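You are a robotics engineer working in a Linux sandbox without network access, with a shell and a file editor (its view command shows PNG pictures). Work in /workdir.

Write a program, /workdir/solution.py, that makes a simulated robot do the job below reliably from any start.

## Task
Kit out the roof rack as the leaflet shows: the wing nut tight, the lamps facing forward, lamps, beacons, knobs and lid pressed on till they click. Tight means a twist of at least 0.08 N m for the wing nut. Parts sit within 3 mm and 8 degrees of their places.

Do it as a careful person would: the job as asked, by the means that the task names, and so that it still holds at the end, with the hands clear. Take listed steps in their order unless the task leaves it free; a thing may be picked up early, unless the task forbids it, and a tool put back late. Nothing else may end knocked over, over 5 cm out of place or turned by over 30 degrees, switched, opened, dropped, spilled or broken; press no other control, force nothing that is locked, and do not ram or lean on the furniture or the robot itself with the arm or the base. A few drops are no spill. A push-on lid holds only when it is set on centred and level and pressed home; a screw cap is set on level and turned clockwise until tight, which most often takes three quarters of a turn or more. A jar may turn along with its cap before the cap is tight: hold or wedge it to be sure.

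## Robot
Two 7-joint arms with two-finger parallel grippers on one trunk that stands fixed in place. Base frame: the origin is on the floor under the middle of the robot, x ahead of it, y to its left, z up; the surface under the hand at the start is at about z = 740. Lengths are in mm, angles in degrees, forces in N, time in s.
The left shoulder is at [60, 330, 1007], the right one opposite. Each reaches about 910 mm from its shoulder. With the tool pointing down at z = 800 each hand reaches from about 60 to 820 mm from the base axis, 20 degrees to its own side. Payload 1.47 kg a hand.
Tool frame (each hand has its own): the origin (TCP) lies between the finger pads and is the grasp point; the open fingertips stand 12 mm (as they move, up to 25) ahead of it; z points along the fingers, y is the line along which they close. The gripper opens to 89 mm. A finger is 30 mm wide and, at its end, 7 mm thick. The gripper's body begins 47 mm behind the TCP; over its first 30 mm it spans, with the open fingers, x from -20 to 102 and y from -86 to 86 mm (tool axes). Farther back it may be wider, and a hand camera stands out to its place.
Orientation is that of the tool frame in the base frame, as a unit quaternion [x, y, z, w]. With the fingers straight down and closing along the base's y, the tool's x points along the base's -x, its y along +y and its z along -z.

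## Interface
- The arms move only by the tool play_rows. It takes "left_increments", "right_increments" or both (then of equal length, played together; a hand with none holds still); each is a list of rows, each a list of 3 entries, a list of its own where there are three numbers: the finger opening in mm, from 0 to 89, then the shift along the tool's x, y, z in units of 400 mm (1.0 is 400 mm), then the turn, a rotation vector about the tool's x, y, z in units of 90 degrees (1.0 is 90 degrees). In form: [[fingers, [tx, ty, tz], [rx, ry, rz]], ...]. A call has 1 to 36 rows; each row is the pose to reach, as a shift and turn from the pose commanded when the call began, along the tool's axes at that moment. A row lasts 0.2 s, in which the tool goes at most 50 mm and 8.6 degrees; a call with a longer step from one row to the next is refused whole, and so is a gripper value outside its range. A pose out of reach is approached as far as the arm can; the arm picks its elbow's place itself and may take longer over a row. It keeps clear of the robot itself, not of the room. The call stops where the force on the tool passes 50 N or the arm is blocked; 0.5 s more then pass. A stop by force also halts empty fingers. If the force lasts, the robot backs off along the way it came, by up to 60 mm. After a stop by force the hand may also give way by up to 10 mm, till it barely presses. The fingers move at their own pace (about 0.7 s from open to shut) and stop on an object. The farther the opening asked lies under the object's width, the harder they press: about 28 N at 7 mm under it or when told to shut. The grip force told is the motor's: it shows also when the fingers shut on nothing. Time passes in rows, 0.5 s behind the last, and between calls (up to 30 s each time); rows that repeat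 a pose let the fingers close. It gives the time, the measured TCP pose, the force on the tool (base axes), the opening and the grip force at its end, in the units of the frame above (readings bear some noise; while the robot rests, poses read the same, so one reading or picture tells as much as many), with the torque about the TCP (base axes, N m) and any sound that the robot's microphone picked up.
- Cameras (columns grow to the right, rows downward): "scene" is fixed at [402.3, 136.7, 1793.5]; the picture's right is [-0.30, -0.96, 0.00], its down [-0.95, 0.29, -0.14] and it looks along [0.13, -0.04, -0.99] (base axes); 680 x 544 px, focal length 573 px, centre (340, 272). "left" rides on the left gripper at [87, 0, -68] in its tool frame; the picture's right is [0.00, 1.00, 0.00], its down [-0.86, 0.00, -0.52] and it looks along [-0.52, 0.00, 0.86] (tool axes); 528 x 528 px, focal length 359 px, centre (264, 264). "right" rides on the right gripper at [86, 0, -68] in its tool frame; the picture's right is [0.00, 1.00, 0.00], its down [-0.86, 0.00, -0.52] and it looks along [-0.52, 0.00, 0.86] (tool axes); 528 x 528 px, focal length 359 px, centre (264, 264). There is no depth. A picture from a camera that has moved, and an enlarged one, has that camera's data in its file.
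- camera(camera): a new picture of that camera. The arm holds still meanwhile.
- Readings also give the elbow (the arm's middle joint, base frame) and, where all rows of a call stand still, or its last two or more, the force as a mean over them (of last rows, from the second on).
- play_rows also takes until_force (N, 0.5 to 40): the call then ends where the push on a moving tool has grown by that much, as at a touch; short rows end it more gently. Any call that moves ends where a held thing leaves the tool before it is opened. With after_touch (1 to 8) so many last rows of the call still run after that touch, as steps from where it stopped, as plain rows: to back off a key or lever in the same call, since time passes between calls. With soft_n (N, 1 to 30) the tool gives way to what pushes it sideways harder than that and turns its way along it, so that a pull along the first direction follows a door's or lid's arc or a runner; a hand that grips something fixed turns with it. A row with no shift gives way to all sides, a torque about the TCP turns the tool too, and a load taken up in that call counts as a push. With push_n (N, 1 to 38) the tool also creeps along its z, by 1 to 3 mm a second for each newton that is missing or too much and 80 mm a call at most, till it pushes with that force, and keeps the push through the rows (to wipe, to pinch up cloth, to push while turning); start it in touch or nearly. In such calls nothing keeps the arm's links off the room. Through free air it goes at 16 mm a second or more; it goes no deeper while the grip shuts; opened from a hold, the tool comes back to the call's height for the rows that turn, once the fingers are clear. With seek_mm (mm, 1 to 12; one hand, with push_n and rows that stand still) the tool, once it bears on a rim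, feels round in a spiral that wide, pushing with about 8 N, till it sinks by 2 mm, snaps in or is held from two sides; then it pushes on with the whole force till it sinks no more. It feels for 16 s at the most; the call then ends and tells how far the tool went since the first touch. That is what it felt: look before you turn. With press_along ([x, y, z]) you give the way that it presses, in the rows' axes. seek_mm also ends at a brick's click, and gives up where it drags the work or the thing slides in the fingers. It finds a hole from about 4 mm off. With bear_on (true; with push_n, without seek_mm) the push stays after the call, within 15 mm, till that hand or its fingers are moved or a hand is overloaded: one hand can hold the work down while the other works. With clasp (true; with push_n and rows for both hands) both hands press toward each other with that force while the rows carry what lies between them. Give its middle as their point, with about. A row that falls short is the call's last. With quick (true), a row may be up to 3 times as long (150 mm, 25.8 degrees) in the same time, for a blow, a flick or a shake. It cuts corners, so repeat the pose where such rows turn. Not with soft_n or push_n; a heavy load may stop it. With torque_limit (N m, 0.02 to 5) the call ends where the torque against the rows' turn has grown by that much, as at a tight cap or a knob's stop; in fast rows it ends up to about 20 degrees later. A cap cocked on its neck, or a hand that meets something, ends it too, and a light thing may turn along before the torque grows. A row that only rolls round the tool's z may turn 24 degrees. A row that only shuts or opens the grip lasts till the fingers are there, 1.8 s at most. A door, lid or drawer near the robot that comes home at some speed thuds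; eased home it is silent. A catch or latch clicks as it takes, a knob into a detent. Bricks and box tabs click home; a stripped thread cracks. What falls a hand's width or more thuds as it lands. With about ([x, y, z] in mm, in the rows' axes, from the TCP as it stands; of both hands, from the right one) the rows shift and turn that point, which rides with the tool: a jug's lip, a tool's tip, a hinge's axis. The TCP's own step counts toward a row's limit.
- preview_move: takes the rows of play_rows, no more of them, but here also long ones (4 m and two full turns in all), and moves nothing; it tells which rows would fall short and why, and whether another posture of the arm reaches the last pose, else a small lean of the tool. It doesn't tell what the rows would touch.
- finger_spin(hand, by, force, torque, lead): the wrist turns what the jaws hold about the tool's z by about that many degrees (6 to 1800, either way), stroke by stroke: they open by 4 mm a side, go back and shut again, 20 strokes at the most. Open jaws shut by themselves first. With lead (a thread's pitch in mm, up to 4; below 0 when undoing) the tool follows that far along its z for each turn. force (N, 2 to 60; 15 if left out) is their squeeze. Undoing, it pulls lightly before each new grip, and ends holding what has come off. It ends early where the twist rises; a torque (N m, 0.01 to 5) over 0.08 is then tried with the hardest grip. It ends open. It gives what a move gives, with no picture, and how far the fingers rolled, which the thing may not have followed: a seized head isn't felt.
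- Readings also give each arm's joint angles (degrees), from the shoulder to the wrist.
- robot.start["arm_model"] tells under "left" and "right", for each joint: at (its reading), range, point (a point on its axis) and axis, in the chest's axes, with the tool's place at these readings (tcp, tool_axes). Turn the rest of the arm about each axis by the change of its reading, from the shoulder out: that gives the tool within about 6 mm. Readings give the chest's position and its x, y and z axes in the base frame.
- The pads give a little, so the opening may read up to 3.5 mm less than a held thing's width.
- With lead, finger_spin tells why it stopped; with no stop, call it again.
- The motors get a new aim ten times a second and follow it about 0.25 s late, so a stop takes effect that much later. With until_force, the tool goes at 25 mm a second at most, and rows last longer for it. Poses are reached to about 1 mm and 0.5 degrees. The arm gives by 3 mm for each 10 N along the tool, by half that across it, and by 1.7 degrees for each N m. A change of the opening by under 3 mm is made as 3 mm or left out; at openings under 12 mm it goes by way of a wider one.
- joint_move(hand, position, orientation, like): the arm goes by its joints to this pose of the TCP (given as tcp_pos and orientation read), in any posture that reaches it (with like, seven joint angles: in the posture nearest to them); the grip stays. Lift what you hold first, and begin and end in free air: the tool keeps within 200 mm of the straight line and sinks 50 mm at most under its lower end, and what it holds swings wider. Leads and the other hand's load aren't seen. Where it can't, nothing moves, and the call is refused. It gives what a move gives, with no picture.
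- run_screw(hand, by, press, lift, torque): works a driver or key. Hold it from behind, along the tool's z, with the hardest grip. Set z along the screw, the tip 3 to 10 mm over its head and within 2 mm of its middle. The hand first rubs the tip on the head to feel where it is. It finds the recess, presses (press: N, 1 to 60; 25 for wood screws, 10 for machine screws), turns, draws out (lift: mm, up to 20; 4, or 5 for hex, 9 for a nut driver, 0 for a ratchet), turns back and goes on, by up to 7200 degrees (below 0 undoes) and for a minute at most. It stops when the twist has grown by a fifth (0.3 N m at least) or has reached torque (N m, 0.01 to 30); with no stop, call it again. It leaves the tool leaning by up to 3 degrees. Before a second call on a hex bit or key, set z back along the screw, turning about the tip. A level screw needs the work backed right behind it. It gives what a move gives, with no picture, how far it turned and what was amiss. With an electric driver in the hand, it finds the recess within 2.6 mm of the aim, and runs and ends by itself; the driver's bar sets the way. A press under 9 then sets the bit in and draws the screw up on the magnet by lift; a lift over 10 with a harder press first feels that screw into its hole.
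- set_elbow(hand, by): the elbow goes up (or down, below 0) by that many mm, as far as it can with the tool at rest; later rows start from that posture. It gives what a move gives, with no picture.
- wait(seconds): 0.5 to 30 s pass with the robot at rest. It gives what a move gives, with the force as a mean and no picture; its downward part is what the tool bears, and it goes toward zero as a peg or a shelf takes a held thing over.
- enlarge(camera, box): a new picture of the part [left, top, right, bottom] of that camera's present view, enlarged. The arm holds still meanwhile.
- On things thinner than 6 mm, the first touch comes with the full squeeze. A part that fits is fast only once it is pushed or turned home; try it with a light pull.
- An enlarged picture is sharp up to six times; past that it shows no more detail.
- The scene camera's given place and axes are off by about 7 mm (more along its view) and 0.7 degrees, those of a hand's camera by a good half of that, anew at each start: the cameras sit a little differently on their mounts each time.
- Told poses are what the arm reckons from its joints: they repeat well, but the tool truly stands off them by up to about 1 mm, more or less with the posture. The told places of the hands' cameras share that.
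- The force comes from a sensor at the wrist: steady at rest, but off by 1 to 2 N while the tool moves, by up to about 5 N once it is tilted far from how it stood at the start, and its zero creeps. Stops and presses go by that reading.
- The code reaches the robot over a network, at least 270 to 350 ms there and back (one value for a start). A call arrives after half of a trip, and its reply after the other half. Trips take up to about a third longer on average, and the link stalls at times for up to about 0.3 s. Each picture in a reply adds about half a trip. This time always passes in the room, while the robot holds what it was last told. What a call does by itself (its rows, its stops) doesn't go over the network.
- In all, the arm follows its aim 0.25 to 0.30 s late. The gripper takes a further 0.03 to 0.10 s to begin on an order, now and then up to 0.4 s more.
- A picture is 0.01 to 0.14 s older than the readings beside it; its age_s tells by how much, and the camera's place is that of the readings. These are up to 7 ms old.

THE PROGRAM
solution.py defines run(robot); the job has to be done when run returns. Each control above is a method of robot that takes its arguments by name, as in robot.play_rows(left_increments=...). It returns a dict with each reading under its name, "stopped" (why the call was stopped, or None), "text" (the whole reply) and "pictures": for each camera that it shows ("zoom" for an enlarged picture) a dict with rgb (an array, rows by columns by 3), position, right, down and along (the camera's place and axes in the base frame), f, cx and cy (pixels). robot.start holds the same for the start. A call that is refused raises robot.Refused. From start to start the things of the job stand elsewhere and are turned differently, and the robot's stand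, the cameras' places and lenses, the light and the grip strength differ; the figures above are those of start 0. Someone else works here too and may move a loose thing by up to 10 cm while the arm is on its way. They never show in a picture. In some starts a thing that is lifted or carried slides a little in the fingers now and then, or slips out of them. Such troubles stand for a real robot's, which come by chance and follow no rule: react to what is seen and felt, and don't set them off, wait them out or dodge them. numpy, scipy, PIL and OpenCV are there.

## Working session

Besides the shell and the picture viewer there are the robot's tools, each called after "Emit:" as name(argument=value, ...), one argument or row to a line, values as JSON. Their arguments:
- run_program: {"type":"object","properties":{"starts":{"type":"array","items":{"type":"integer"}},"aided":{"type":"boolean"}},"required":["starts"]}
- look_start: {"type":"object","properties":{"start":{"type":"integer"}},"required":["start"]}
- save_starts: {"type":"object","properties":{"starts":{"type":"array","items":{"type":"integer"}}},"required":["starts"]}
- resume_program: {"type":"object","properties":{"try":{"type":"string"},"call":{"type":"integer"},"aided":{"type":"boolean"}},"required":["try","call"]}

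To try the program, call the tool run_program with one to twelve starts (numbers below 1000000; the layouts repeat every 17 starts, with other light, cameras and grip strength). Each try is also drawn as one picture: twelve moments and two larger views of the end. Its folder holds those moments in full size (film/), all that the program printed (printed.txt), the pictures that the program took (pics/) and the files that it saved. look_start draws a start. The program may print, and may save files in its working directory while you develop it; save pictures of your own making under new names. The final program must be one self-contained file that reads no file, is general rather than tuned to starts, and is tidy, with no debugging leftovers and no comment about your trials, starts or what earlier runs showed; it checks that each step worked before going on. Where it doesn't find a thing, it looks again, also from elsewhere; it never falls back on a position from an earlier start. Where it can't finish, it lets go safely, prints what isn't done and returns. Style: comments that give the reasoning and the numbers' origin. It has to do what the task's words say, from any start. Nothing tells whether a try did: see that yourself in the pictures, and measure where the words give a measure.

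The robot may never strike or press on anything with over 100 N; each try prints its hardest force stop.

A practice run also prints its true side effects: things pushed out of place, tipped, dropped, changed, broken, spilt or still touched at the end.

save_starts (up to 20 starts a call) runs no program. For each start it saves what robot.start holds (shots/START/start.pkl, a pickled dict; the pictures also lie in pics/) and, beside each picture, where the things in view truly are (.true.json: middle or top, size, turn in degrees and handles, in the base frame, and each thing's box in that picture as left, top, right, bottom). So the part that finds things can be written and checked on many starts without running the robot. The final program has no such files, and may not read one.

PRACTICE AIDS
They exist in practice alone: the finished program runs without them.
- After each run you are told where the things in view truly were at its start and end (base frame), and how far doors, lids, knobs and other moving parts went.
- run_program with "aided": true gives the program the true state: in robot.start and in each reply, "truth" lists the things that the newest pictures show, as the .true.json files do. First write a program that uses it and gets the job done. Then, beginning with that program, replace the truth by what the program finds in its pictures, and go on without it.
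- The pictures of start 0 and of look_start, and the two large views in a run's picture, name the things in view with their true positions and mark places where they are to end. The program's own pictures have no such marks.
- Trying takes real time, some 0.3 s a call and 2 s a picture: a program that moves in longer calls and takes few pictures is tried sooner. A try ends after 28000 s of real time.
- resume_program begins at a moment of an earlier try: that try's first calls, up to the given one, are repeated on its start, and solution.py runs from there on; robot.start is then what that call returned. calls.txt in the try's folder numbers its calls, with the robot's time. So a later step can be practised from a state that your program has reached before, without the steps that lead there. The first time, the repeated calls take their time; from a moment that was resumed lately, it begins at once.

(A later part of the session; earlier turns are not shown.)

```bash
cd /workdir; cat src/c_vision.py src/d_scene.py
```

```text
# ---------------------------------------------------------------------------------------------
# Pictures, and fitting shapes to their edges.
# ---------------------------------------------------------------------------------------------

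class Lens:
    """What has been learnt about one hand's camera: its true place on the hand, its grey, and
    the shift that makes this arm's reckoning agree with the other's."""

    def __init__(self):
        self.mount, self.grey, self.offset = MOUNT, np.full(3, 110.0), np.zeros(3)


class View:
    """One picture of a hand camera."""

    def __init__(self, picture, lens, gap, load=None):
        axes = Rotation.from_matrix(np.array([picture[k] for k in ('right', 'down', 'along')]).T)
        self.told = pose(axes.as_matrix(), picture['position']) @ inverse(MOUNT)
        self.rgb, self.lens, self.gap, self.load = picture['rgb'], lens, gap, load
        self.f, self.centre = picture['f'], np.array([picture['cx'], picture['cy']])
        self.size = np.array(self.rgb.shape[1::-1])
        self.smooth = cv2.GaussianBlur(self.rgb.astype('f4'), (0, 0), 0.6)
        self.jaws = hull_planes(jaw_pieces(gap))
        self.scores = None

    @property
    def tool(self):
        return shift(self.lens.offset) @ self.told

    @property
    def pose(self):
        return self.tool @ self.lens.mount

    def project(self, points):
        """Pixels of points that are given in the camera's frame."""
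        return self.centre + self.f * points[..., :2] / np.maximum(points[..., 2:], 1)

    def pixels(self, points):
        return self.project(moved(inverse(self.pose), points))

    def behind_jaws(self, points):
        """Which points, given in the camera's frame, the fingers hide."""
        return hidden(self.jaws, moved(self.lens.mount, points), self.lens.mount[:3, 3], 1.0)

    def edges(self, shape, T, reach, veiled):
        """Searches across each edge sample of a shape, posed in the camera's frame, for the
        three strongest edges within reach (mm). An edge counts in full from a contrast of
        5 % a pixel on, so that a hard shadow cannot outweigh the faint edge of a dark thing."""
        index = shape.showing(inverse(T)[:3, 3])
        points = moved(T, shape.points[index])
        scale = self.f / np.maximum(points[:, 2], 1)
        uv = self.project(points)
        tangent = self.project(moved(T, shape.points[index] + shape.along[index])) - uv
        keep = (uv > 3).all(1) & (uv < self.size - 3).all(1) & (np.linalg.norm(tangent, axis=1) > 0.3 * scale)
        keep[keep] = ~veiled(points[keep])
        if not keep.any():
            return None
        index, uv, scale, tangent = index[keep], uv[keep], scale[keep], unit(tangent[keep])
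        normal = tangent[:, ::-1] * [1, -1]
        span = reach * np.median(scale) + 2
        step = max(0.5, span / 24)
        across = np.arange(-np.ceil(span / step), np.ceil(span / step) + 1) * step
        profile = 0
        for along in -1.5, -0.5, 0.5, 1.5:
            at = (uv + along * max(1, step) * tangent - 0.5)[:, None] + across[:, None] * normal[:, None]
            profile = profile + cv2.remap(self.smooth, at.astype('f4'), None, cv2.INTER_LINEAR,
                                          borderMode=cv2.BORDER_REPLICATE) / 4
        slope = np.linalg.norm(ndimage.gaussian_filter1d(profile, 1.3, 1, 1, mode='nearest'), axis=2)
        light = ndimage.uniform_filter1d(profile.mean(2), 9, 1, mode='nearest')[:, 1:-1]
        a, b, c = slope[:, :-2], slope[:, 1:-1], slope[:, 2:]
        contrast = np.where((b > a) & (b >= c), b / (light + 20), 0)
        peak = across[1:-1] + step / 2 * (a - c) / np.minimum(a - 2 * b + c, -1e-6)
        best = np.argsort(-contrast, 1)[:, :3]
        contrast = np.take_along_axis(contrast, best, 1)
        return dict(index=index, uv=uv, normal=normal / scale[:, None], scale=scale,
                    offset=np.take_along_axis(peak, best, 1) / scale[:, None],
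                    strength=np.minimum(contrast / 0.05, 1) * (contrast > 0.008), weight=shape.weight[index])


def fit_edges(sights, place, spread, reaches, slide=False):
    """Finds the numbers x for which shapes, posed by place(x), lie on the edges in their pictures.

    A sight is (view, shape, veiled), and place(x) gives each shape's pose in its camera's frame.
    spread says how far each number is likely to lie from zero; reaches, how far to search in
    each round (mm). With slide, the first round begins with the best of a grid of the first
    three numbers. Returns x, the edge samples found and those sought, a sum for each sight."""
    x, prior = np.zeros(len(spread)), 1 / np.square(spread)
    for reach in reaches:
        poses = place(x)
        nudged = [place(x + 0.02 * e) for e in np.eye(len(x))]
        rows = []
        for k, (view, shape, veiled) in enumerate(sights):
            found = view.edges(shape, poses[k], reach, veiled)
            if found is not None:
                stack = np.array([T[k] for T in nudged])
                points = shape.points[found['index']] @ stack[:, :3, :3].transpose(0, 2, 1) + stack[:, None, :3, 3]
                rate = np.sum((view.project(points) - found['uv']) * found['normal'], 2).T / 0.02
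                rows.append([rate, found['offset'], found['strength'], found['weight'], found['scale'],
                             np.full(len(rate), k)])
        if not rows:
            return x, np.zeros(len(sights)), np.zeros(len(sights))
        rate, offset, strength, weight, scale, owner = map(np.concatenate, zip(*rows))
        blur = 0.7 / scale[:, None]

        def match(change, width):
            trust = strength * np.exp(-0.5 * np.square((offset - (rate @ change)[:, None]) / np.maximum(width, blur)))
            pick = np.arange(len(trust)), trust.argmax(1)
            return offset[pick], trust[pick] * weight

        change, widest = np.zeros(len(x)), reach / 1.5
        if slide:
            steps = np.linspace(-reach, reach, 9) * 0.85
            grid = np.pad(list(itertools.product(steps, steps, steps[::2])), ((0, 0), (0, len(x) - 3)))
            change = max(grid, key=lambda g: match(g, reach / 7)[1].sum())
            widest, slide = reach / 5, False
        for width in np.geomspace(widest, widest / 2.5, 5):
            target, trust = match(change, width)
            # Neighbouring samples err alike, so each is taken to be good to 0.4 mm plus its blur.
            firm = rate.T * trust / (0.4 ** 2 + blur[:, 0] ** 2)
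            change = np.linalg.solve(firm @ rate + np.diag(prior), firm @ target - prior * x)
        x = x + change
    return x, np.bincount(owner, match(change, widest / 2)[1], len(sights)), np.bincount(owner, weight, len(sights))


def finger_sights(views):
    sights = [(view, FINGER, lambda points: np.zeros(len(points), bool)) for view in views for _ in range(2)]
    return sights, [T for view in views for T in finger_poses(view.gap)]


def find_fingers(views):
    """A first place of the camera on the hand, from the fingers in its pictures.
    The task puts the camera's error at about 4 mm and 0.4 degrees."""
    sights, fingers = finger_sights(views)
    x, _, _ = fit_edges(sights, lambda x: [inverse(MOUNT @ nudge(x)) @ T for T in fingers],
                        [4] * 3 + [0.3] * 3, (8, 1.5, 0.8), slide=True)
    return MOUNT @ nudge(x)


def fit_rack(views, veils, rack, spread, reaches, slide=False):
    """Fits the rack's pose alone. Returns it, the edge samples found and those sought."""
    x, found, sought = fit_edges([(view, RACK, veil) for view, veil in zip(views, veils)],
                                 lambda x: [inverse(view.pose) @ rack @ nudge(x) for view in views], spread, reaches, slide)
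    return rack @ nudge(x), found.sum(), sought.sum()


def deck_colour(views, rack):
    """The colour of the bare part of the deck."""
    points, colours = moved(rack, box(np.arange(5, 105, 5), np.arange(-30, 70, 5), [0])), []
    for view in views:
        uv = view.pixels(points).astype(int)
        seen = (uv >= 0).all(1) & (uv < view.size).all(1) & ~view.behind_jaws(moved(inverse(view.pose), points))
        colours.append(view.smooth[uv[seen, 1], uv[seen, 0]])
    return np.median(np.vstack(colours), 0)


def calibrate(views, rack_views, rack, height_spread):
    """Fits the camera's place on the hand and the rack's pose together. The fingers fix where the
    camera sits; the rack, seen from several sides, fixes which way it looks. Each picture may be
    off by the arm's own error of about 0.5 mm. Returns both and the share of the rack's edges found."""
    sights, fingers = finger_sights(views)
    sights += [(view, RACK, view.behind_jaws) for view in rack_views]
    first = views[0].lens.mount

    def place(x):
        to_camera = inverse(first @ nudge(x[6:12]))
        return ([to_camera @ T for T in fingers]
                + [to_camera @ inverse(view.tool @ nudge(error)) @ rack @ nudge(x[:6])
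                   for view, error in zip(rack_views, x[12:].reshape(-1, 6))])

    spread = [9, 9, height_spread, 0.15, 0.15, 3] + [3] * 3 + [0.5] * 3 + ([0.4] * 3 + [0.08] * 3) * len(rack_views)
    x, found, sought = fit_edges(sights, place, spread, (2, 1.2, 0.8, 0.6))
    n = len(fingers)
    return first @ nudge(x[6:12]), rack @ nudge(x[:6]), found[n:].sum() / max(sought[n:].sum(), 1)


# ---------------------------------------------------------------------------------------------
# The scene: where the rack, the leaflet and the parts are, and how high everything stands.
# ---------------------------------------------------------------------------------------------

LOG = []  # DEV
class Part:
    def __init__(self, kind):
        self.kind = kind
        self.pose = None     # None while it is not known, or in a hand
        self.left_at = None  # where it was last known to be
        self.doubted = False
        self.place = None    # its pose in the rack's frame, once it has been put there
        self.fast = False    # whether it has clicked home or been felt tight

    @property
    def middle(self):
        return moved(self.pose, self.kind.shape.middle)

    @property
    def top(self):
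        return moved(self.pose, self.kind.shape.corners)[:, 2].max()

    def pieces(self):
        return [moved(self.pose, piece) for piece in self.kind.shape.pieces]


class Relief:
    """The height of the topmost surface over each square millimetre round the rack."""
    HALF = 640

    def __init__(self, centre, heights):
        self.centre, self.heights = centre, heights

    def copy(self):
        return Relief(self.centre, self.heights.copy())

    def cells(self, points):
        return np.clip((points[..., :2] - self.centre + self.HALF + 0.5).astype(np.int32), 0, 2 * self.HALF - 1)

    def at(self, points):
        cells = self.cells(points)
        return self.heights[cells[..., 0], cells[..., 1]]

    def add(self, pieces):
        for piece, planes in zip(pieces, hull_planes(pieces)):
            cells = self.cells(piece)
            low, high = cells.min(0), cells.max(0) + 1
            inside = np.zeros(high - low, 'u1')
            cv2.fillConvexPoly(inside, cv2.convexHull(np.ascontiguousarray((cells - low)[:, ::-1])), 1)
            xy = np.argwhere(inside) + low
            roofs = planes[planes[:, 2] > 0.3]
            tops = -((xy + self.centre - self.HALF) @ roofs[:, :2].T + roofs[:, 3]) / roofs[:, 2]
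            top = tops.min(1, initial=piece[:, 2].max())
            self.heights[tuple(xy.T)] = np.maximum(self.heights[tuple(xy.T)], top)
        return self

    def widened(self, radius):
        return Relief(self.centre, cv2.dilate(self.heights, disc(radius)))


def disc(radius):
    n = int(np.ceil(radius))
    return (np.hypot(*np.mgrid[-n:n + 1, -n:n + 1]) <= radius + 0.3).astype('u1')


def colour_scores(rgb):
    """For each colour of the kit, how surely each pixel has it, from -1 to 1.

    rgb is taken relative to the deck's grey. In the log ratios red/green (a) and green/blue (b),
    board and table lie on the line from grey to (0.35, 0.7), in light and shade alike; the
    borders run midway between that line and the colours measured on the parts."""
    red, light, blue = np.moveaxis(np.log(rgb), -1, 0)
    a, b = red - light, light - blue
    tint, least = np.hypot(a, b), np.minimum
    margins = dict(red=least(a - 0.6, 0.55 * a - b),
                   orange=least(a - 0.5, b - 0.5 * a),
                   yellow=least(b - 0.6 - 0.5 * a, 0.65 - a),
                   green=least(-0.05 - a, b + 0.75 * a),
                   teal=least(-0.25 - a, least(-0.75 * a - b, b - 0.47 * a)),
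                   blue=least(-0.2 - b, 0.47 * a - b),
                   black=least(-0.35 - light, np.maximum(0.3 - tint, least(-1.7 - light, 0.55 - tint))),
                   white=least(light + 0.3, 0.22 - tint))
    return {name: np.clip(margin / 0.1, -1, 1).astype('f4') for name, margin in margins.items()}, light


def paint(canvas, outlines, value=1):
    """Fills the convex outline round each set of pixels."""
    for uv in outlines:
        corners = ((uv - 0.5) * 16).astype(np.int32)
        cv2.fillConvexPoly(canvas, cv2.convexHull(corners), value, shift=4)
    return canvas


def cover(view, pieces, grow=0):
    """The pixels that convex pieces, given in the base frame, take up in a picture."""
    outlines = []
    for piece in pieces:
        points = moved(inverse(view.pose), piece)
        front, back = points[points[:, 2] > 15], points[points[:, 2] <= 15]
        cuts = [a + (b - a) * (a[2] - 15) / (a[2] - b[2]) for a in front for b in back]
        if len(front):
            outlines.append(view.project(np.vstack([front] + cuts)))
    return cv2.dilate(paint(np.zeros(view.rgb.shape[:2], 'u1'), outlines), disc(grow)) > 0


def plan_view(views, maps, frame, xs, ys, height):
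    """Lays the pictures' maps flat on a level plane: their sum there, and how many saw each point."""
    points = moved(frame, np.stack(np.broadcast_arrays(xs[:, None], ys[None], height), -1))
    total, count = 0, 0
    for view, values in zip(views, maps):
        at = (view.pixels(points) - 0.5).astype('f4')
        seen = cv2.remap(values, at, None, cv2.INTER_LINEAR, borderValue=np.nan)
        total, count = total + np.nan_to_num(seen), count + ~np.isnan(seen)
    return total, count


def greyness(view):
    """1 where a picture is grey and -1 where it is wooden. The log ratio of red to blue is 0 to 0.25
    for grey, with the cameras' colour casts, and 0.6 to 1 for the wood."""
    grey = np.clip((0.42 - np.log((view.smooth[..., 0] + 4) / (view.smooth[..., 2] + 4))) / 0.15, -1, 1)
    return np.where(cover(view, [moved(view.tool, piece) for piece in jaw_pieces(view.gap)], 25), np.nan, grey)


def find_grey_on_wood(views, frame, xs, ys, height, pattern, yaws):
    """Where a pattern of grey (1) and wooden (-1) areas fits best: its pose, and the fit up to 1."""
    total, count = plan_view(views, [greyness(view) for view in views], frame, xs, ys, height)
    grey = (total / np.maximum(count, 1)).astype('f4')
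    offsets = np.arange(-80, 81) * (xs[1] - xs[0])
    best = -1, None
    for yaw in yaws:
        local = moved(turn(Z, -yaw), np.stack(np.broadcast_arrays(offsets[:, None], offsets[None], 0), -1))
        signs = pattern(local[..., 0], local[..., 1])
        kernel = np.where(signs > 0, 0.5 / np.sum(signs > 0), 0) - np.where(signs < 0, 0.5 / np.sum(signs < 0), 0)
        fit = cv2.filter2D(grey, -1, kernel.astype('f4'), borderType=cv2.BORDER_CONSTANT)
        i, j = np.unravel_index(fit.argmax(), fit.shape)
        if fit[i, j] > best[0]:
            best = fit[i, j], frame @ shift(xs[i], ys[j], height) @ turn(Z, yaw)
    return best[1], best[0]


def find_rack(views, table):
    """The rack is a grey oblong with the wooden board all round it. Returns its pose or None."""
    def pattern(x, y):
        beyond = np.maximum(np.abs(x) - 135, np.abs(y) - 85)
        return 1 * (beyond < 0) * (beyond > -30) - 1 * (beyond > 6) * (beyond < 36)

    rack, fit = find_grey_on_wood(views, np.eye(4), np.arange(250, 1000, 3.), np.arange(-450, 450, 3.),
                                  table - TABLE, pattern, np.arange(-30, 31, 3))
    return rack if fit > 0.5 else None


def find_leaflet(views, rack):
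    """The leaflet's white lower edge meets the brown table behind the board."""
    def pattern(x, y):
        sheet = (x > 0) * (x < 14) * (np.abs(y) < 208)
        return 1 * sheet - 1 * (x > -14) * (x < 10) * (np.abs(y) < 236) * ((x < 0) | (np.abs(y) > 214))

    leaflet, fit = find_grey_on_wood(views, rack, np.arange(150, 320, 3.), np.arange(-330, 330, 3.), TABLE,
                                     pattern, np.arange(-10, 11))
    if fit < 0.3:
        return None
    # Its ends show better higher up, in the plane of the sheet.
    ys = np.arange(-330, 330, 3.)
    total, count = plan_view(views, [greyness(view) for view in views], leaflet @ turn(Y, -61), np.arange(5, 90, 5.), ys, 0)
    grey = np.convolve(total.sum(0) / np.maximum(count.sum(0), 1), np.repeat([-1, 1, 0, 1, -1], [6, 6, 127, 6, 6]), 'same')
    return leaflet @ shift(0, ys[grey.argmax()], 0)


class Scene:
    """The station's frame is that of the rack as it stood at first. The rack itself is loose."""

    def __init__(self, rack, leaflet):
        self.station = rack
        self.table = rack[2, 3] + TABLE
        self.leaflet = [] if leaflet is None else [moved(leaflet, LEAFLET)]
        self.parts = [Part(kind) for kind in KIT]
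        self.rack_doubted = False
        self.move_rack(rack)

    def move_rack(self, rack):
        self.rack = rack
        self.ground = Relief(self.station[:2, 3], np.full((2 * Relief.HALF,) * 2, self.table, 'f4'))
        self.ground.add(self.on_table([box(BOARD_X, BOARD_Y, (TABLE, BOARD))] + FIXTURES[:2]) + self.on_rack([DECK]))
        self.fixed = self.ground.copy().add(self.on_rack(RACK.pieces) + self.on_table(FIXTURES) + self.leaflet)
        for part in self.parts:
            if part.place is not None:
                part.pose = rack @ part.place

    def on_table(self, pieces):
        return [moved(self.station, piece) for piece in pieces]

    def on_rack(self, pieces):
        return [moved(self.rack, piece) for piece in pieces]

    def others(self, part):
        return [other for other in self.parts if other is not part and other.pose is not None]

    def relief(self, without=None):
        return self.fixed.copy().add([piece for other in self.others(without) for piece in other.pieces()])

    def colours(self, view):
        """The colour scores of a picture, with nan where the background could pass for the colour."""
        if view.scores is None:
            scores, light = colour_scores((view.smooth + 4) / (view.lens.grey + 4))
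            # Pixels to the millimetre, on the table in the middle of the picture.
            scale = view.f * max(-view.pose[2, 2], 0.5) / (view.pose[2, 3] - self.table)
            # A coloured face in deep shade looks black, which speaks neither for nor against its colour.
            shade = np.minimum(scores['black'], (-1.2 - light) * 4).clip(-1, 0)
            scores = {name: np.maximum(score, shade) for name, score in scores.items()}
            # On the deck and the next tables all is grey: black is what is much darker than its
            # surroundings, and white what is brighter than the deck.
            deck = cover(view, self.on_rack([DECK[DECK[:, 2] == 0]]))
            pale = deck | cover(view, self.on_table([box((-900, 900), (s * TABLE_SIDE, s * 900), [TABLE]) for s in (1, -1)]))
            around = cv2.morphologyEx(light, cv2.MORPH_CLOSE, np.ones((int(17 * scale) * 2 + 1,) * 2))
            black = np.minimum(scores['black'], np.where(pale, np.maximum(around - 0.55, -1.2) - light, 1) * 6).clip(-1, 1)
            # The dark gaps between the tables are narrower than any part.
            gaps = cover(view, self.on_table([box((-300, 600), (s * (TABLE_SIDE - 6), s * (TABLE_SIDE + 6)), [TABLE])
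                                             for s in (1, -1)]), 2)
            black = np.where(gaps, cv2.morphologyEx(black, cv2.MORPH_OPEN, disc(min(3.5 * scale, 20))), black)
            # The floor is dark, and so are the rack's sides and those fittings that no part covers.
            mounted = cover(view, [piece for part in self.others(None) if part.place is not None for piece in part.pieces()])
            dark = cover(view, self.on_table([box((-900, TABLE_FRONT + 2), (-900, 900), [TABLE])]) + self.on_rack(RACK.pieces), 3)
            dark = (dark | cover(view, self.on_rack([DECK]), 4) & ~deck) & ~mounted
            # Blur eats a pixel of each black patch.
            scores['black'] = np.where(dark, np.nan, cv2.dilate(black.astype('f4'), disc(1.2)))
            bare = light[deck & ~dark & ~mounted]
            white = np.where(deck, min(np.median(bare) + 0.25, 0.4) if len(bare) else 0.4, 0.4)
            scores['white'] = np.minimum(scores['white'], np.where(dark | pale, (light - white).clip(0) * 8, 1))
            blind = cover(view, [moved(view.tool, p) for p in jaw_pieces(view.gap)] + self.leaflet, 4)
            view.scores = {name: np.where(blind, np.nan, score).astype('f4') for name, score in scores.items()}
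        return view.scores

    def unclaimed(self, view, part, height):
        """The scores of a part's colours, with nan where a known other part shows. A part that is
        sought at that height may lie on top of mounted ones."""
        taken = cover(view, [piece for other in self.others(part) for piece in other.pieces()
                             if other.place is None or other.top > height + 2
                             or part.kind is not other.kind and part.kind.colours[0] in other.kind.colours], 4)
        scores = dict(self.colours(view))
        scores['pale'] = scores['white'].clip(0) - 0.5 * scores[part.kind.colours[0]].clip(0)
        return {name: np.where(taken, np.nan, scores[name]) for name in set(part.kind.colours)}

    def veil(self, view, part=None):
        """A test of which points, in the camera's frame, the fingers or other parts hide."""
        pieces = [piece for other in self.others(part) for piece in other.pieces()]
        if view.load and view.load.part is not part:
            pieces += [moved(view.tool @ view.load.held, piece) for piece in view.load.part.kind.shape.pieces]
        planes = hull_planes(pieces)
        return lambda points: view.behind_jaws(points) | hidden(planes, moved(view.pose, points), view.pose[:3, 3], -0.3)

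    def search(self, part, views, wrong=()):
        """Looks for a part all over the table. Returns the find, or None."""
        kind = part.kind
        xs, ys = np.arange(TABLE_FRONT - 10, 330, 2.), np.arange(-440, 440, 2.)
        heights = [TABLE + 8, BOARD + 8, BOARD + 20, 10, 24, 38]
        low, high = ([self.unclaimed(view, part, self.station[2, 3] + height)[kind.colours[0]].clip(0) for view in views]
                     for height in (heights[0], heights[-1]))
        plans = [plan_view(views, high if height > 0 else low, self.station, xs, ys, height) for height in heights]
        heat = np.array([cv2.GaussianBlur(total / (count + 0.5), (0, 0), min(kind.shape.radius, kind.holds[0].width) / 4)
                         for total, count in plans])
        # A part's middle lies no farther over what bears it than its own size.
        grid = moved(self.station, box(xs, ys, [0])).reshape(len(xs), len(ys), 3)
        bearing = self.relief(part).widened(25).at(grid) - self.station[2, 3]
        heat *= np.reshape(heights, (-1, 1, 1)) < bearing + kind.height + 5
        for x, y, _ in moved(inverse(self.station), np.reshape(wrong, (-1, 3))):
            heat[:, np.hypot((xs - x)[:, None], ys - y) < kind.shape.radius + 8] = 0
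        best = None
        for _ in range(4):
            k, i, j = np.unravel_index(heat.argmax(), heat.shape)
            if heat[k, i, j] < 0.05:
                break
            heat[:, np.hypot((xs - xs[i])[:, None], ys - ys[j]) < kind.shape.radius + 12] = 0
            found = Finder(self, part, views, moved(self.station, np.array([xs[i], ys[j], heights[k]]))).best()
            if found: LOG.append((kind.name,found))  # DEV
            if found and (best is None or found.colour > best.colour):
                best = found
            if best and best.colour > SURE:
                break
        best = best if best and best.colour > POSSIBLE else None
        part.pose = best.pose if best else None
        return best
```

```bash
cd /workdir; cat src/e_finder.py src/f_arm.py
```

```text
# ---------------------------------------------------------------------------------------------
# Finding how a part lies: first by its coloured outline, then by its edges.
# ---------------------------------------------------------------------------------------------

# A find has a pose, its colour match and share of edges found, both up to 1, and its evidence.
Find = collections.namedtuple('Find', 'pose colour edges evidence')
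POSSIBLE, LIKELY, SURE = 0.15, 0.35, 0.6


def credit(found):
    """How far a find in enlarged pictures can be trusted. Shade may hide a part's colour, but
    wood grain and shadows do not give more than half of its edges."""
    if found is None or found.edges < 0.38:
        return 0
    return max(found.colour, 0) + 1.8 * max(found.edges - 0.55, 0)


class Window:
    """The colour scores round one spot of a picture, scaled so that the part is 36 pixels long."""
    PART, PLAY = 24, 14

    def __init__(self, view, scores, kind, spot):
        self.view, self.kind, self.to_camera = view, kind, inverse(view.pose)
        spot = moved(self.to_camera, spot)
        # Off the picture's middle, a thing is drawn out by the slant of its ray.
        self.zoom = 18 / (kind.shape.radius * view.f / spot[2] * np.linalg.norm(spot) / spot[2])
        self.origin, self.names = view.project(spot), sorted(scores)
        self.reach = self.PART + self.PLAY + int(200 / kind.shape.radius)
        offsets = (np.arange(2 * self.reach) + 0.5 - self.reach) / self.zoom
        at = (np.stack(np.meshgrid(offsets, offsets), -1) + self.origin - 0.5).astype('f4')
        stack = np.dstack([scores[name] for name in self.names])
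        known = cv2.remap(np.isfinite(stack).astype('f4'), at, None, cv2.INTER_LINEAR)
        stack = cv2.GaussianBlur(np.nan_to_num(stack), (0, 0), max(0.4 / self.zoom, 0.3))
        # Closing the maps covers glints, slots and treads.
        stack = cv2.morphologyEx(cv2.remap(stack, at, None, cv2.INTER_LINEAR), cv2.MORPH_CLOSE, disc(2))
        self.scores, self.known = (m.reshape(at.shape[:2] + (-1,)) for m in (stack, known))
        self.shown = self.known[self.reach - 14:self.reach + 14, self.reach - 14:self.reach + 14].max(2).mean()

    def pixels(self, points):
        return (self.view.project(moved(self.to_camera, points)) - self.origin) * self.zoom

    def draw(self, T):
        """The part's colours as they would show, round its middle."""
        shape, eye = self.kind.shape, moved(inverse(T), self.view.pose[:3, 3])
        uv = self.pixels(moved(T, shape.corners)) - self.pixels(moved(T, shape.middle)) + self.PART
        canvas = np.zeros((2 * self.PART, 2 * self.PART), 'u1')
        for k in np.argsort(-np.linalg.norm(shape.centres - eye, axis=1)):
            paint(canvas, [uv[shape.starts[k]:shape.starts[k + 1]]], self.names.index(self.kind.colours[k]) + 1)
        return (canvas[..., None] == np.arange(1, len(self.names) + 1)).astype('f4')

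    def corner(self, middles):
        """Where the drawing's corner falls when the part's middle is at these points."""
        return np.clip(np.round(self.pixels(middles)).astype(int) + self.reach - self.PART,
                       0, 2 * (self.reach - self.PART))

    def match(self, T):
        """The sums of the scores within the part's outline and in a band round it, and the area seen."""
        drawing = self.draw(T)
        x, y = self.corner(moved(T, self.kind.shape.middle))
        scores, known = (m[y:y + 2 * self.PART, x:x + 2 * self.PART] for m in (self.scores, self.known))
        band = cv2.dilate(drawing.sum(2), disc(5)) - cv2.dilate(drawing.sum(2), disc(1))
        spill = np.sum(band * scores[..., self.names.index(self.kind.colours[0])].clip(0))
        # Along an outline the colours are mixed, so only the core of each patch counts.
        core = cv2.erode(drawing, disc(1.2)).reshape(drawing.shape) * [name != 'pale' for name in self.names]
        return np.array([np.sum(core * scores), spill, np.sum(core * known), np.sum(core)])


class Finder:
    """Finds a part near a spot in the pictures that show that spot best, and at least that share of it."""

    def __init__(self, scene, part, views, spot, least=0.4):
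        self.scene, self.part, self.kind, self.spot = scene, part, part.kind, spot
        views = [view for view in views if np.all(np.abs(view.pixels(spot) / view.size - 0.5) < 0.5)]
        windows = [Window(view, scene.unclaimed(view, part, spot[2]), part.kind, spot) for view in views]
        self.windows = sorted((w for w in windows if w.shown >= least), key=lambda w: w.zoom / (w.shown + 0.01) ** 3)[:3]
        self.sights = [(w.view, self.kind.shape, scene.veil(w.view, part)) for w in self.windows]

    def agreement(self, T):
        """How well the colours bear a pose out, up to 1, and how many pictures' worth of it was seen."""
        inside, spill, seen, whole = sum((window.match(T) for window in self.windows), np.zeros(4))
        return (inside - spill) / max(seen, 1), seen / max(whole, 1) * len(self.windows)

    def outline_matches(self):
        """The poses whose outlines match best: every way of resting at every yaw, then tilted from
        the best of these, as a part may lie over the board's edge."""
        shape = self.kind.shape
        steps = np.linspace(-1, 1, 31) * (12 + shape.radius * 0.4)
        xy = box(self.spot[0] + steps, self.spot[1] + steps, [0])
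        around = self.scene.ground.at(box(self.spot[0] + steps * 2, self.spot[1] + steps * 2, [0]))
        levels = np.unique(np.round(around - self.scene.table)) + self.scene.table
        # On the rack it may lie on a fitting or on another part.
        if levels[-1] > self.scene.rack[2, 3] - 1:
            top = max([levels[-1] + 25] + [other.top for other in self.scene.others(self.part) if other.place is not None])
            levels = np.concatenate([levels, np.arange(levels[-1] + 3, min(top + 12, self.spot[2] + 15), 3)])
        feet = np.vstack([xy + level * Z for level in levels])
        # One picture cannot tell the height, so the level right under the part is favoured a little.
        favour = -4 * np.minimum(np.abs(self.scene.ground.at(feet) - feet[:, 2]), 9) / 9

        def place(R):
            rise = -moved(R, shape.corners - shape.middle)[:, 2].min()
            middles, total = feet + rise * Z, favour
            T = shift(middles[len(xy) // 2]) @ R @ shift(-shape.middle)
            for window in self.windows:
                x, y = window.corner(middles).T
                total = total + cv2.matchTemplate(window.scores, window.draw(T), cv2.TM_CCORR)[y, x]
            return total.max(), R, shift(middles[total.argmax()]) @ R @ shift(-shape.middle)

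        starts = []
        for rest in self.kind.rests:
            period = 360 if abs(rest[2]) < 1 else 360 // self.kind.fold if self.kind.fold else 1
            tries = [place(turn(Z, yaw) @ swing(rest, Z)) for yaw in range(0, period, 15)]
            starts += [t for k, t in enumerate(tries) if t[0] >= max(tries[k - 1][0], tries[(k + 1) % len(tries)][0])]
        starts.sort(key=lambda t: -t[0])
        poses = []
        for start in starts[:5]:
            if start[0] < 0.6 * starts[0][0]:
                break
            climbed = start
            for step in 12, 12, 12, 6, 6, 3:
                tries = [place(turn(axis, sign * step) @ climbed[1]) for axis in (X, Y, Z) for sign in (1, -1)]
                climbed = max([climbed] + tries, key=lambda t: t[0])
            poses.append(climbed[2])
            if angle_between(start[1][2, :3], climbed[1][2, :3]) > 5:
                poses.append(start[2])
        return poses

    def refine(self, T, spread, reaches, axes=np.eye(3), loose=0.3, slide=False):
        """Fits a pose to the edges. It shifts and turns about its middle, by the given spread
        along these axes; each picture may be off by the arm's own error."""
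        pivot = pose(axes, moved(T, self.kind.shape.middle))
        cameras = [w.to_camera for w in self.windows]

        def place(x):
            return [shift(*error, 0) @ camera @ pivot @ nudge(x[:6]) @ inverse(pivot) @ T
                    for camera, error in zip(cameras, x[6:].reshape(-1, 2))]

        x, found, sought = fit_edges(self.sights, place, list(spread) + [loose] * 2 * len(cameras), reaches, slide)
        T = pivot @ nudge(x[:6]) @ inverse(pivot) @ T
        colour, seen = self.agreement(T)
        # Evidence weighs poses against each other: edges found count for one, edges missed against it.
        evidence = found.sum() - 0.4 * sought.sum() + colour * seen * 6 * self.kind.shape.radius
        edges = found.sum() / max(sought.sum(), 1)
        return Find(T, colour * min(1, seen / 0.6) * min(1, edges / 0.6), edges, evidence)

    def settle(self, found):
        """A part that lies near a way of resting is tried lying just so, and on the ground if that
        is within 2.5 mm. Within 6 degrees of it, that pose wins even with slightly fewer edges."""
        up, shape = found.pose[2, :3], self.kind.shape
        rests = self.kind.rests + [unit(up * [1, 1, 0] + 1e-6 * X)] * self.kind.rolls
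        rest = min(rests, key=lambda r: angle_between(r, up))
        if angle_between(rest, up) < 18:
            level = about(moved(found.pose, shape.middle), swing(found.pose[:3, :3] @ rest, Z)) @ found.pose
            corners = moved(level, shape.corners)
            sunk = np.max(self.scene.ground.at(corners) - corners[:, 2])
            grounded = abs(sunk) < 2.5
            level = self.refine(raised(level, sunk * grounded), [1.5, 1.5, 0.3 if grounded else 1, 0.01, 0.01, 3], (2, 1, 0.6))
            if level.edges > found.edges - 0.05 * (angle_between(rest, up) < 6):
                return level
        return found

    def follow(self, T):
        """Corrects a pose that is known to a millimetre or two."""
        return self.settle(self.refine(T, [2, 2, 1.5, 4, 4, 6], (2.5, 1.2, 0.7))) if self.windows else None

    def best(self, expected=None):
        if not self.windows:
            return None
        finds = [self.follow(T) for T in self.outline_matches() + ([] if expected is None else [expected])]
        return max(finds, key=lambda found: found.evidence, default=None)

    def confirm(self, T):
        """Corrects a pose by one more picture, which cannot tell the height. None if the part has gone."""
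        if self.windows:
            found = self.refine(T, [1.5, 1.5, 0.2, 0.3, 0.3, 1.5], (2, 1, 0.6), loose=0.01)
            if credit(found) > POSSIBLE:
                return found
        return None

    def in_hand(self, tool, held, was_down):
        """Corrects the pose of a held part, which can slide and turn only along the pads. One picture
        shows a slide only across its line of sight, so a part is taken to slide downward: as the
        hand stands now, or as it stood when it took the part (was_down, in the tool's frame)."""
        def tried(way, slide, twist, spread):
            way = unit(way * [1, 0, 1])
            T = tool @ shift(slide * way) @ about(moved(held, self.kind.shape.middle), turn(Y, twist)) @ held
            axes = tool[:3, :3] @ np.array([np.cross(Y, way), Y, way]).T
            return self.refine(T, [0.7, 0.3, spread, 0.5, 2 * spread, 0.5], (2.2, 1, 0.6), axes, loose=0.01)

        def merit(find):
            # The hand's own shade hides colours, so a poor colour does not count against a pose.
            return find.edges + 0.25 * max(find.colour, 0)

        down = -tool[2, :3]
        found = tried(down, 0, 0, 1)
        if found.edges < 0.8:
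            ways = [down] + [was_down] * int(angle_between(down, was_down) > 20)
            slid = max((tried(way, slide, 0, 2.5) for way in ways for slide in (-6, -3, 3, 6, 9, 12, 15, 19)), key=merit)
            note('  slid?', found[1:3], slid[1:3])  # DEV
            if merit(slid) > merit(found) + 0.1:
                found = slid
        return found


# ---------------------------------------------------------------------------------------------
# The arms: what they can reach, what they would touch, and how they are moved.
# ---------------------------------------------------------------------------------------------

class Stuck(Exception):
    """A step cannot go on as planned."""


class Chain:
    """The joints of one arm, from the model that the robot tells. Angles in radians."""

    def __init__(self, model, chest):
        self.rest = np.radians(model['at'])
        self.low, self.high = np.radians(model['range']).T
        self.axes = unit(np.array(model['axis']) @ chest[:3, :3].T)
        self.points = moved(chest, np.array(model['point']))
        self.tool = chest @ pose(Rotation.from_matrix(np.array(model['tool_axes']).T).as_matrix(), model['tcp'])
        self.shoulder = self.points[0]

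    def forward(self, joints):
        """For rows of joint angles: the tool's pose, and a point on each axis and its direction."""
        n = len(joints)
        R, p = np.tile(np.eye(3), (n, 1, 1)), np.zeros((n, 3))
        points, axes = np.empty((2, n, 7, 3))
        sin, cos = np.sin(joints - self.rest), np.cos(joints - self.rest)
        for j, (point, axis) in enumerate(zip(self.points, self.axes)):
            points[:, j], axes[:, j], K = R @ point + p, R @ axis, np.cross(np.eye(3), axis)
            R = R @ (np.eye(3) + sin[:, j, None, None] * K + (1 - cos[:, j, None, None]) * (K @ K))
            p = points[:, j] - R @ point
        return poses(R, p) @ self.tool, points, axes

    def solve(self, goals, seed=None, rounds=24):
        """Joint angles for tool poses, by damped least squares with the elbow drawn upward.
        Returns them, whether each pose is reached, and the points on the axes."""
        joints = np.array(np.broadcast_to(self.rest if seed is None else seed, (len(goals), 7)))
        for k in range(rounds + 1):
            T, points, axes = self.forward(joints)
            off = Rotation.from_matrix(goals[:, :3, :3] @ T[:, :3, :3].transpose(0, 2, 1)).as_rotvec()
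            miss = np.hstack([(goals[:, :3, 3] - T[:, :3, 3]) / 300, off])
            if k == rounds:
                return joints, np.linalg.norm(miss, axis=1) < 0.006, points
            rates = np.concatenate([np.cross(axes, T[:, None, :3, 3] - points) / 300, axes], 2)
            J = rates.transpose(0, 2, 1)
            drift = joints * [0, 0, -0.2, 0, 0, 0, 0] * (k < rounds - 5)
            step = drift + (rates @ np.linalg.solve(J @ rates + 1e-3 * np.eye(6), miss[..., None] - J @ drift[..., None]))[..., 0]
            joints += step / np.maximum(1, np.abs(step).max(1, keepdims=True) / 0.5)
            joints[:, 6] = (joints[:, 6] + np.pi) % (2 * np.pi) - np.pi
            joints[:, :6] = np.clip(joints[:, :6], self.low[:6], self.high[:6])

    def strain(self, goals, room):
        """A price for each tool pose, infinite where it is out of reach or the arm would touch
        something. The robot picks its own elbow, so the joints keep well off their limits: the
        elbow is straight at 23 degrees, the wrist at 0, and past 130 the camera meets the forearm."""
        joints, reached, points = self.solve(goals)
        elbow, roll, wrist, spin = np.degrees(joints[:, 3:]).T
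        margins = np.array([(elbow - 46) / 25, (160 - elbow) / 15, (wrist - 14) / 20, (128 - wrist) / 20,
                            (115 - np.abs(roll)) / 30, (163 - np.abs(spin)) / 15, (points[:, 5, 0] - 170) / 60])
        links = np.stack([points[:, 6], points[:, 5], (points[:, 5] + points[:, 3]) / 2], 1)
        fine = reached & (margins > 0).all(0) & (links[..., 2] - 70 > room.wide.at(links)).all(1)
        return np.where(fine, 4 * np.square(1 - margins.clip(0, 1)).sum(0), np.inf)


def skin(pieces, spacing):
    """Points all over the faces of convex pieces, about that far apart."""
    points = []
    for piece in pieces:
        for a, b, c in piece[ConvexHull(piece).simplices]:
            n = int(np.ceil(2 * max(np.linalg.norm([b - a, c - a, c - b], axis=1)) / spacing))
            s, t = (np.argwhere(np.add.outer(np.arange(n + 1), np.arange(n + 1)) <= n) / n).T
            points.append(a + s[:, None] * (b - a) + t[:, None] * (c - a))
    points = np.vstack(list(pieces) + points)
    return points[np.unique(np.round(points / spacing), axis=0, return_index=True)[1]]


@functools.cache
def hand_points(width, opening):
    """Points on the hand while it closes from an opening to a width: those on the rims of the
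    fingers, which come close to things, and those on all the rest."""
    def rim(half, top, tip, ys):
        down, across = np.arange(tip, top, -3), np.linspace(-half, half, int(half / 1.5) + 1)
        return [box((-half, half), ys, down), box(across, ys, [tip])]

    tip, outer = fingertip(width), opening / 2 + 7
    plate = np.linspace(width / 2 + 1, outer, int((outer - width / 2) / 3) + 1)
    finger = np.vstack(rim(15, tip - 42, tip, plate) + rim(8, tip - 42, tip - 8, [outer + 3.5, outer + 7]))
    return np.vstack([finger, finger * [1, -1, 1]]), skin(jaw_pieces(opening)[2::3] + BODY_PIECES, 14)


class Room:
    """The heights of everything but one part, widened by several margins."""

    def __init__(self, scene, without=None):
        relief = scene.relief(without).add(scene.on_table(NEXT_DOOR))
        self.tight, self.loose, self.roomy = (relief.widened(radius) for radius in (1.5, 4.5, 12))
        self.wide = Relief(relief.centre, cv2.dilate(relief.heights, np.ones((121, 121))))

    @staticmethod
    def headroom(relief, tools, points):
        """How far the points, carried by each tool pose, stay over the heights."""
        batches = np.array_split(tools.astype('f4'), len(tools) // 500 + 1)
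        carried = (points.astype('f4') @ T[:, :3, :3].transpose(0, 2, 1) + T[:, None, :3, 3] for T in batches)
        return np.concatenate([(p[..., 2] - relief.at(p)).min(1) for p in carried])

    def crowding(self, tools, width, opening):
        """A price for how near the hand comes to things, infinite where it might touch. Parts and
        heights are known to about 0.5 mm, so the fingers keep 1 mm off and the rest 6 mm."""
        fingers, rest = hand_points(width, opening)
        price = np.full(len(tools), np.inf)
        free = np.nonzero(self.headroom(self.tight, tools, fingers[::9]) > 1)[0]
        free = free[self.headroom(self.roomy, tools[free], rest) > 6]
        tools = tools[free]
        # Jaws that do not close level come in on a slant.
        gap = np.minimum(*(self.headroom(self.tight, backed_off(tools, way), fingers) for way in (0, 14)))
        near = self.headroom(self.loose, tools, fingers) < 0
        price[free] = np.where(gap > 1, 4 / np.maximum(gap, 1) + 3 * near, np.inf)
        return price


def backed_off(tools, way):
    """Tool poses moved by that way along the steepest line between the pads."""
    closing = tools[..., :3, 1]
    result = tools.copy()
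    result[..., :3, 3] += way * unit(Z - closing[..., 2:] * closing)
    return result


def paced(path, mm, degrees=7.6):
    """Poses along a path, no more than that far apart. A row may go 50 mm and 8.6 degrees."""
    turns = Rotation.from_matrix(path[:, :3, :3])
    effort = np.maximum(np.linalg.norm(np.diff(path[:, :3, 3], axis=0), axis=1) / mm,
                        np.degrees((turns[:-1].inv() * turns[1:]).magnitude()) / degrees)
    done = np.concatenate([[0], np.cumsum(effort + 1e-6)])
    at = np.linspace(0, done[-1], int(np.ceil(done[-1])) + 1)[1:]
    return poses(Slerp(done, turns)(at).as_matrix(), np.stack([np.interp(at, done, p) for p in path[:, :3, 3].T], 1))


# What a hand holds: the part, its pose in the tool's frame, its width between the pads, and
# the tool pose at which it was taken.
Load = collections.namedtuple('Load', 'part held width taken')


class Arm:
    """One arm with its hand and camera."""

    def __init__(self, robot, side):
        self.robot, self.side, self.lens = robot, side, Lens()
        start = robot.start
        chest = pose(Rotation.from_matrix(np.array(start['chest axes']).T).as_matrix(), start['chest position'])
        self.chain = Chain(start['arm_model'][side], chest)
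        self.whole = start['pictures'][side]
        self.opening = 89    # as last asked for
        self.load = None
        self.sounds = []
        # The pictures tell a place of the tool that lies up to 1 mm from that of the readings.
        self.bias = View(self.whole, self.lens, 89).told[:3, 3] - start[f'{side}_tcp_pos']
        self.read(start)

    def read(self, reply):
        """Takes in the readings of a reply. Returns why the call was stopped, or None."""
        def reading(name):
            return np.array(reply[f'{self.side}_{name}'])

        self.tool = pose(Rotation.from_quat(reading('orientation')).as_matrix(),
                         reading('tcp_pos') + self.bias + self.lens.offset)
        self.joints, self.gap = np.radians(reading('joint angles')), float(reading('finger_gap'))
        self.force, self.torque = reading('contact_force'), reading('wrist_torque')
        self.sounds += re.findall('heard: (.*)', reply['text'])
        trace(self, reply)  # DEV
        # The opening may read 3.5 mm less than the width of what is held.
        if self.load and ('left the tool' in (reply['stopped'] or '') or self.gap < self.load.width - 5):
            part, held, self.load = self.load.part, self.load.held, None
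            part.left_at = moved(self.tool @ held, part.kind.shape.middle)
            raise Stuck(f'the {part.kind.name} slipped out of the fingers')
        return reply['stopped']

    def play(self, path, opening=None, **options):
        """Plays a row for each tool pose of the path. Returns why it ended early, or None."""
        self.opening = self.opening if opening is None else float(np.clip(opening, 0, 89))
        path = np.array(path)
        while len(path):
            steps = inverse(self.tool) @ path[:36]
            turns = rotation_vector(steps)
            # A rotation vector cannot say more than half a turn.
            count = len(list(itertools.takewhile(lambda v: np.linalg.norm(v) < 179, turns)))
            rows = [[self.opening, list(T[:3, 3] / 400), list(v / 90)] for T, v in zip(steps[:count], turns)]
            try:
                stopped = self.read(self.robot.play_rows(**{self.side + '_increments': rows}, **options))
            except self.robot.Refused as refusal:
                raise Stuck(f'a move was refused: {refusal}')
            off = inverse(path[count - 1]) @ self.tool
            if stopped or not options and (np.linalg.norm(off[:3, 3]) > 12 or np.linalg.norm(rotation_vector(off)) > 4):
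                return stopped or 'out of reach'
            path = path[count:]
        return None

    def move(self, goal, mm=25, opening=None, **options):
        """Goes straight to a pose, by so many mm a row."""
        return self.play(paced(np.array([self.tool, goal]), mm), opening, **options)

    def grip(self, opening):
        self.play([self.tool], opening)

    def push(self, newtons, rows=6, **options):
        """Presses straight down. The arm bends outward under load, which would cock a part on its
        pin, so the tool is told to give way to anything over 1 N from the side."""
        return self.play([self.tool] * rows, push_n=newtons, press_along=list(-self.tool[2, :3]), **options or {'soft_n': 1})

    def clicked(self):
        return any('snap' in sound or 'click' in sound for sound in self.sounds)

    def route(self, goal, room):
        """A path to a pose that keeps 15 mm over everything. The hand turns as it would if all
        joints went evenly, so no joint is wound past its end. Where the straight way is out of
        reach, the path bows toward a place where the arm is at ease."""
        end, reached, _ = self.chain.solve(goal[None])
        share = np.linspace(0, 1, 41)[:, None]
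        blend = self.joints + share * (end - self.joints)
        points = np.vstack([p[::3] for p in hand_points(round(self.gap), 89)]
                           + ([moved(self.load.held, self.load.part.kind.shape.corners)] if self.load else []))
        line = self.tool[:3, 3] + share * (goal[:3, 3] - self.tool[:3, 3])
        ease = self.chain.shoulder * [1, 0.6, 1] + [420, 0, -60]
        for bow in (0, 0.3, 0.6, 1) if reached[0] else ():
            path = poses(self.chain.forward(blend)[0][:, :3, :3], line + bow * np.sin(np.pi * share) * (ease - line))
            path[0], path[-1] = self.tool, goal
            lift = (15 - room.headroom(room.roomy, path, points)).clip(0)
            lift = ndimage.maximum_filter1d(lift, 5)
            # Rise first and sink last, with no dips between.
            height = path[:, 2, 3] + lift
            path[:, 2, 3] = np.minimum(np.maximum.accumulate(height), np.maximum.accumulate(height[::-1])[::-1])
            joints, fine, _ = self.chain.solve(path, blend)
            if fine.all() and np.abs(np.diff(joints, axis=0)).max() < 0.6 and joints[:, 3].min() > np.radians(34):
                return np.concatenate([[self.tool], path, [goal]]), end[0]
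        return None, end[0]

    def travel(self, goal, room, opening=None):
        """Goes to a pose through free air."""
        path, joints = self.route(goal, room)
        stopped = 'out of reach' if path is None else self.play(paced(path, 40), opening)
        if stopped == 'out of reach':
            # The robot finds its own way by the joints, but that may sag by 50 mm and swings wide.
            high = pose(goal[:3, :3], [*goal[:2, 3], max(goal[2, 3], self.chain.shoulder[2] - 60)])
            self.move(shift(0, 0, max(high[2, 3] - self.tool[2, 3], 0)) @ self.tool, 40, opening)
            try:
                stopped = self.read(self.robot.joint_move(
                    hand=self.side, position=list(high[:3, 3]), like=list(np.degrees(joints)),
                    orientation=list(Rotation.from_matrix(goal[:3, :3]).as_quat()))) or self.move(goal, 40)
            except self.robot.Refused as refusal:
                stopped = str(refusal)
        if stopped:
            raise Stuck(f'the {self.side} arm did not get there: {stopped}')

    def picture(self, points=None, margin=0):
        """A whole picture, or an enlarged one of these points with a margin in mm."""
        if points is None:
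            picture = self.robot.camera(camera=self.side)['pictures'][self.side]
        else:
            points, f = moved(inverse(self.tool @ self.lens.mount), points), self.whole['f']
            uv = [self.whole['cx'], self.whole['cy']] + f * points[:, :2] / points[:, 2:]
            size = len(self.whole['rgb'])
            # Pictures are sharp up to six times.
            side = int(np.clip(np.ptp(uv, axis=0).max() + 2 * margin * f / points[:, 2].mean(), size / 6, size))
            left, top = (int(c) for c in np.clip((uv.min(0) + uv.max(0) - side) / 2, 0, size - side))
            picture = self.robot.enlarge(camera=self.side, box=[left, top, left + side, top + side])['pictures']['zoom']
        view = View(picture, self.lens, self.gap, self.load)
        # The camera's place is told more finely than the tool's, and after the arm has settled.
        self.bias += 0.15 * np.clip((view.tool - self.tool)[:3, 3], -1, 1)
        self.tool = view.tool
        keep(self, view, picture)  # DEV
        return view
```

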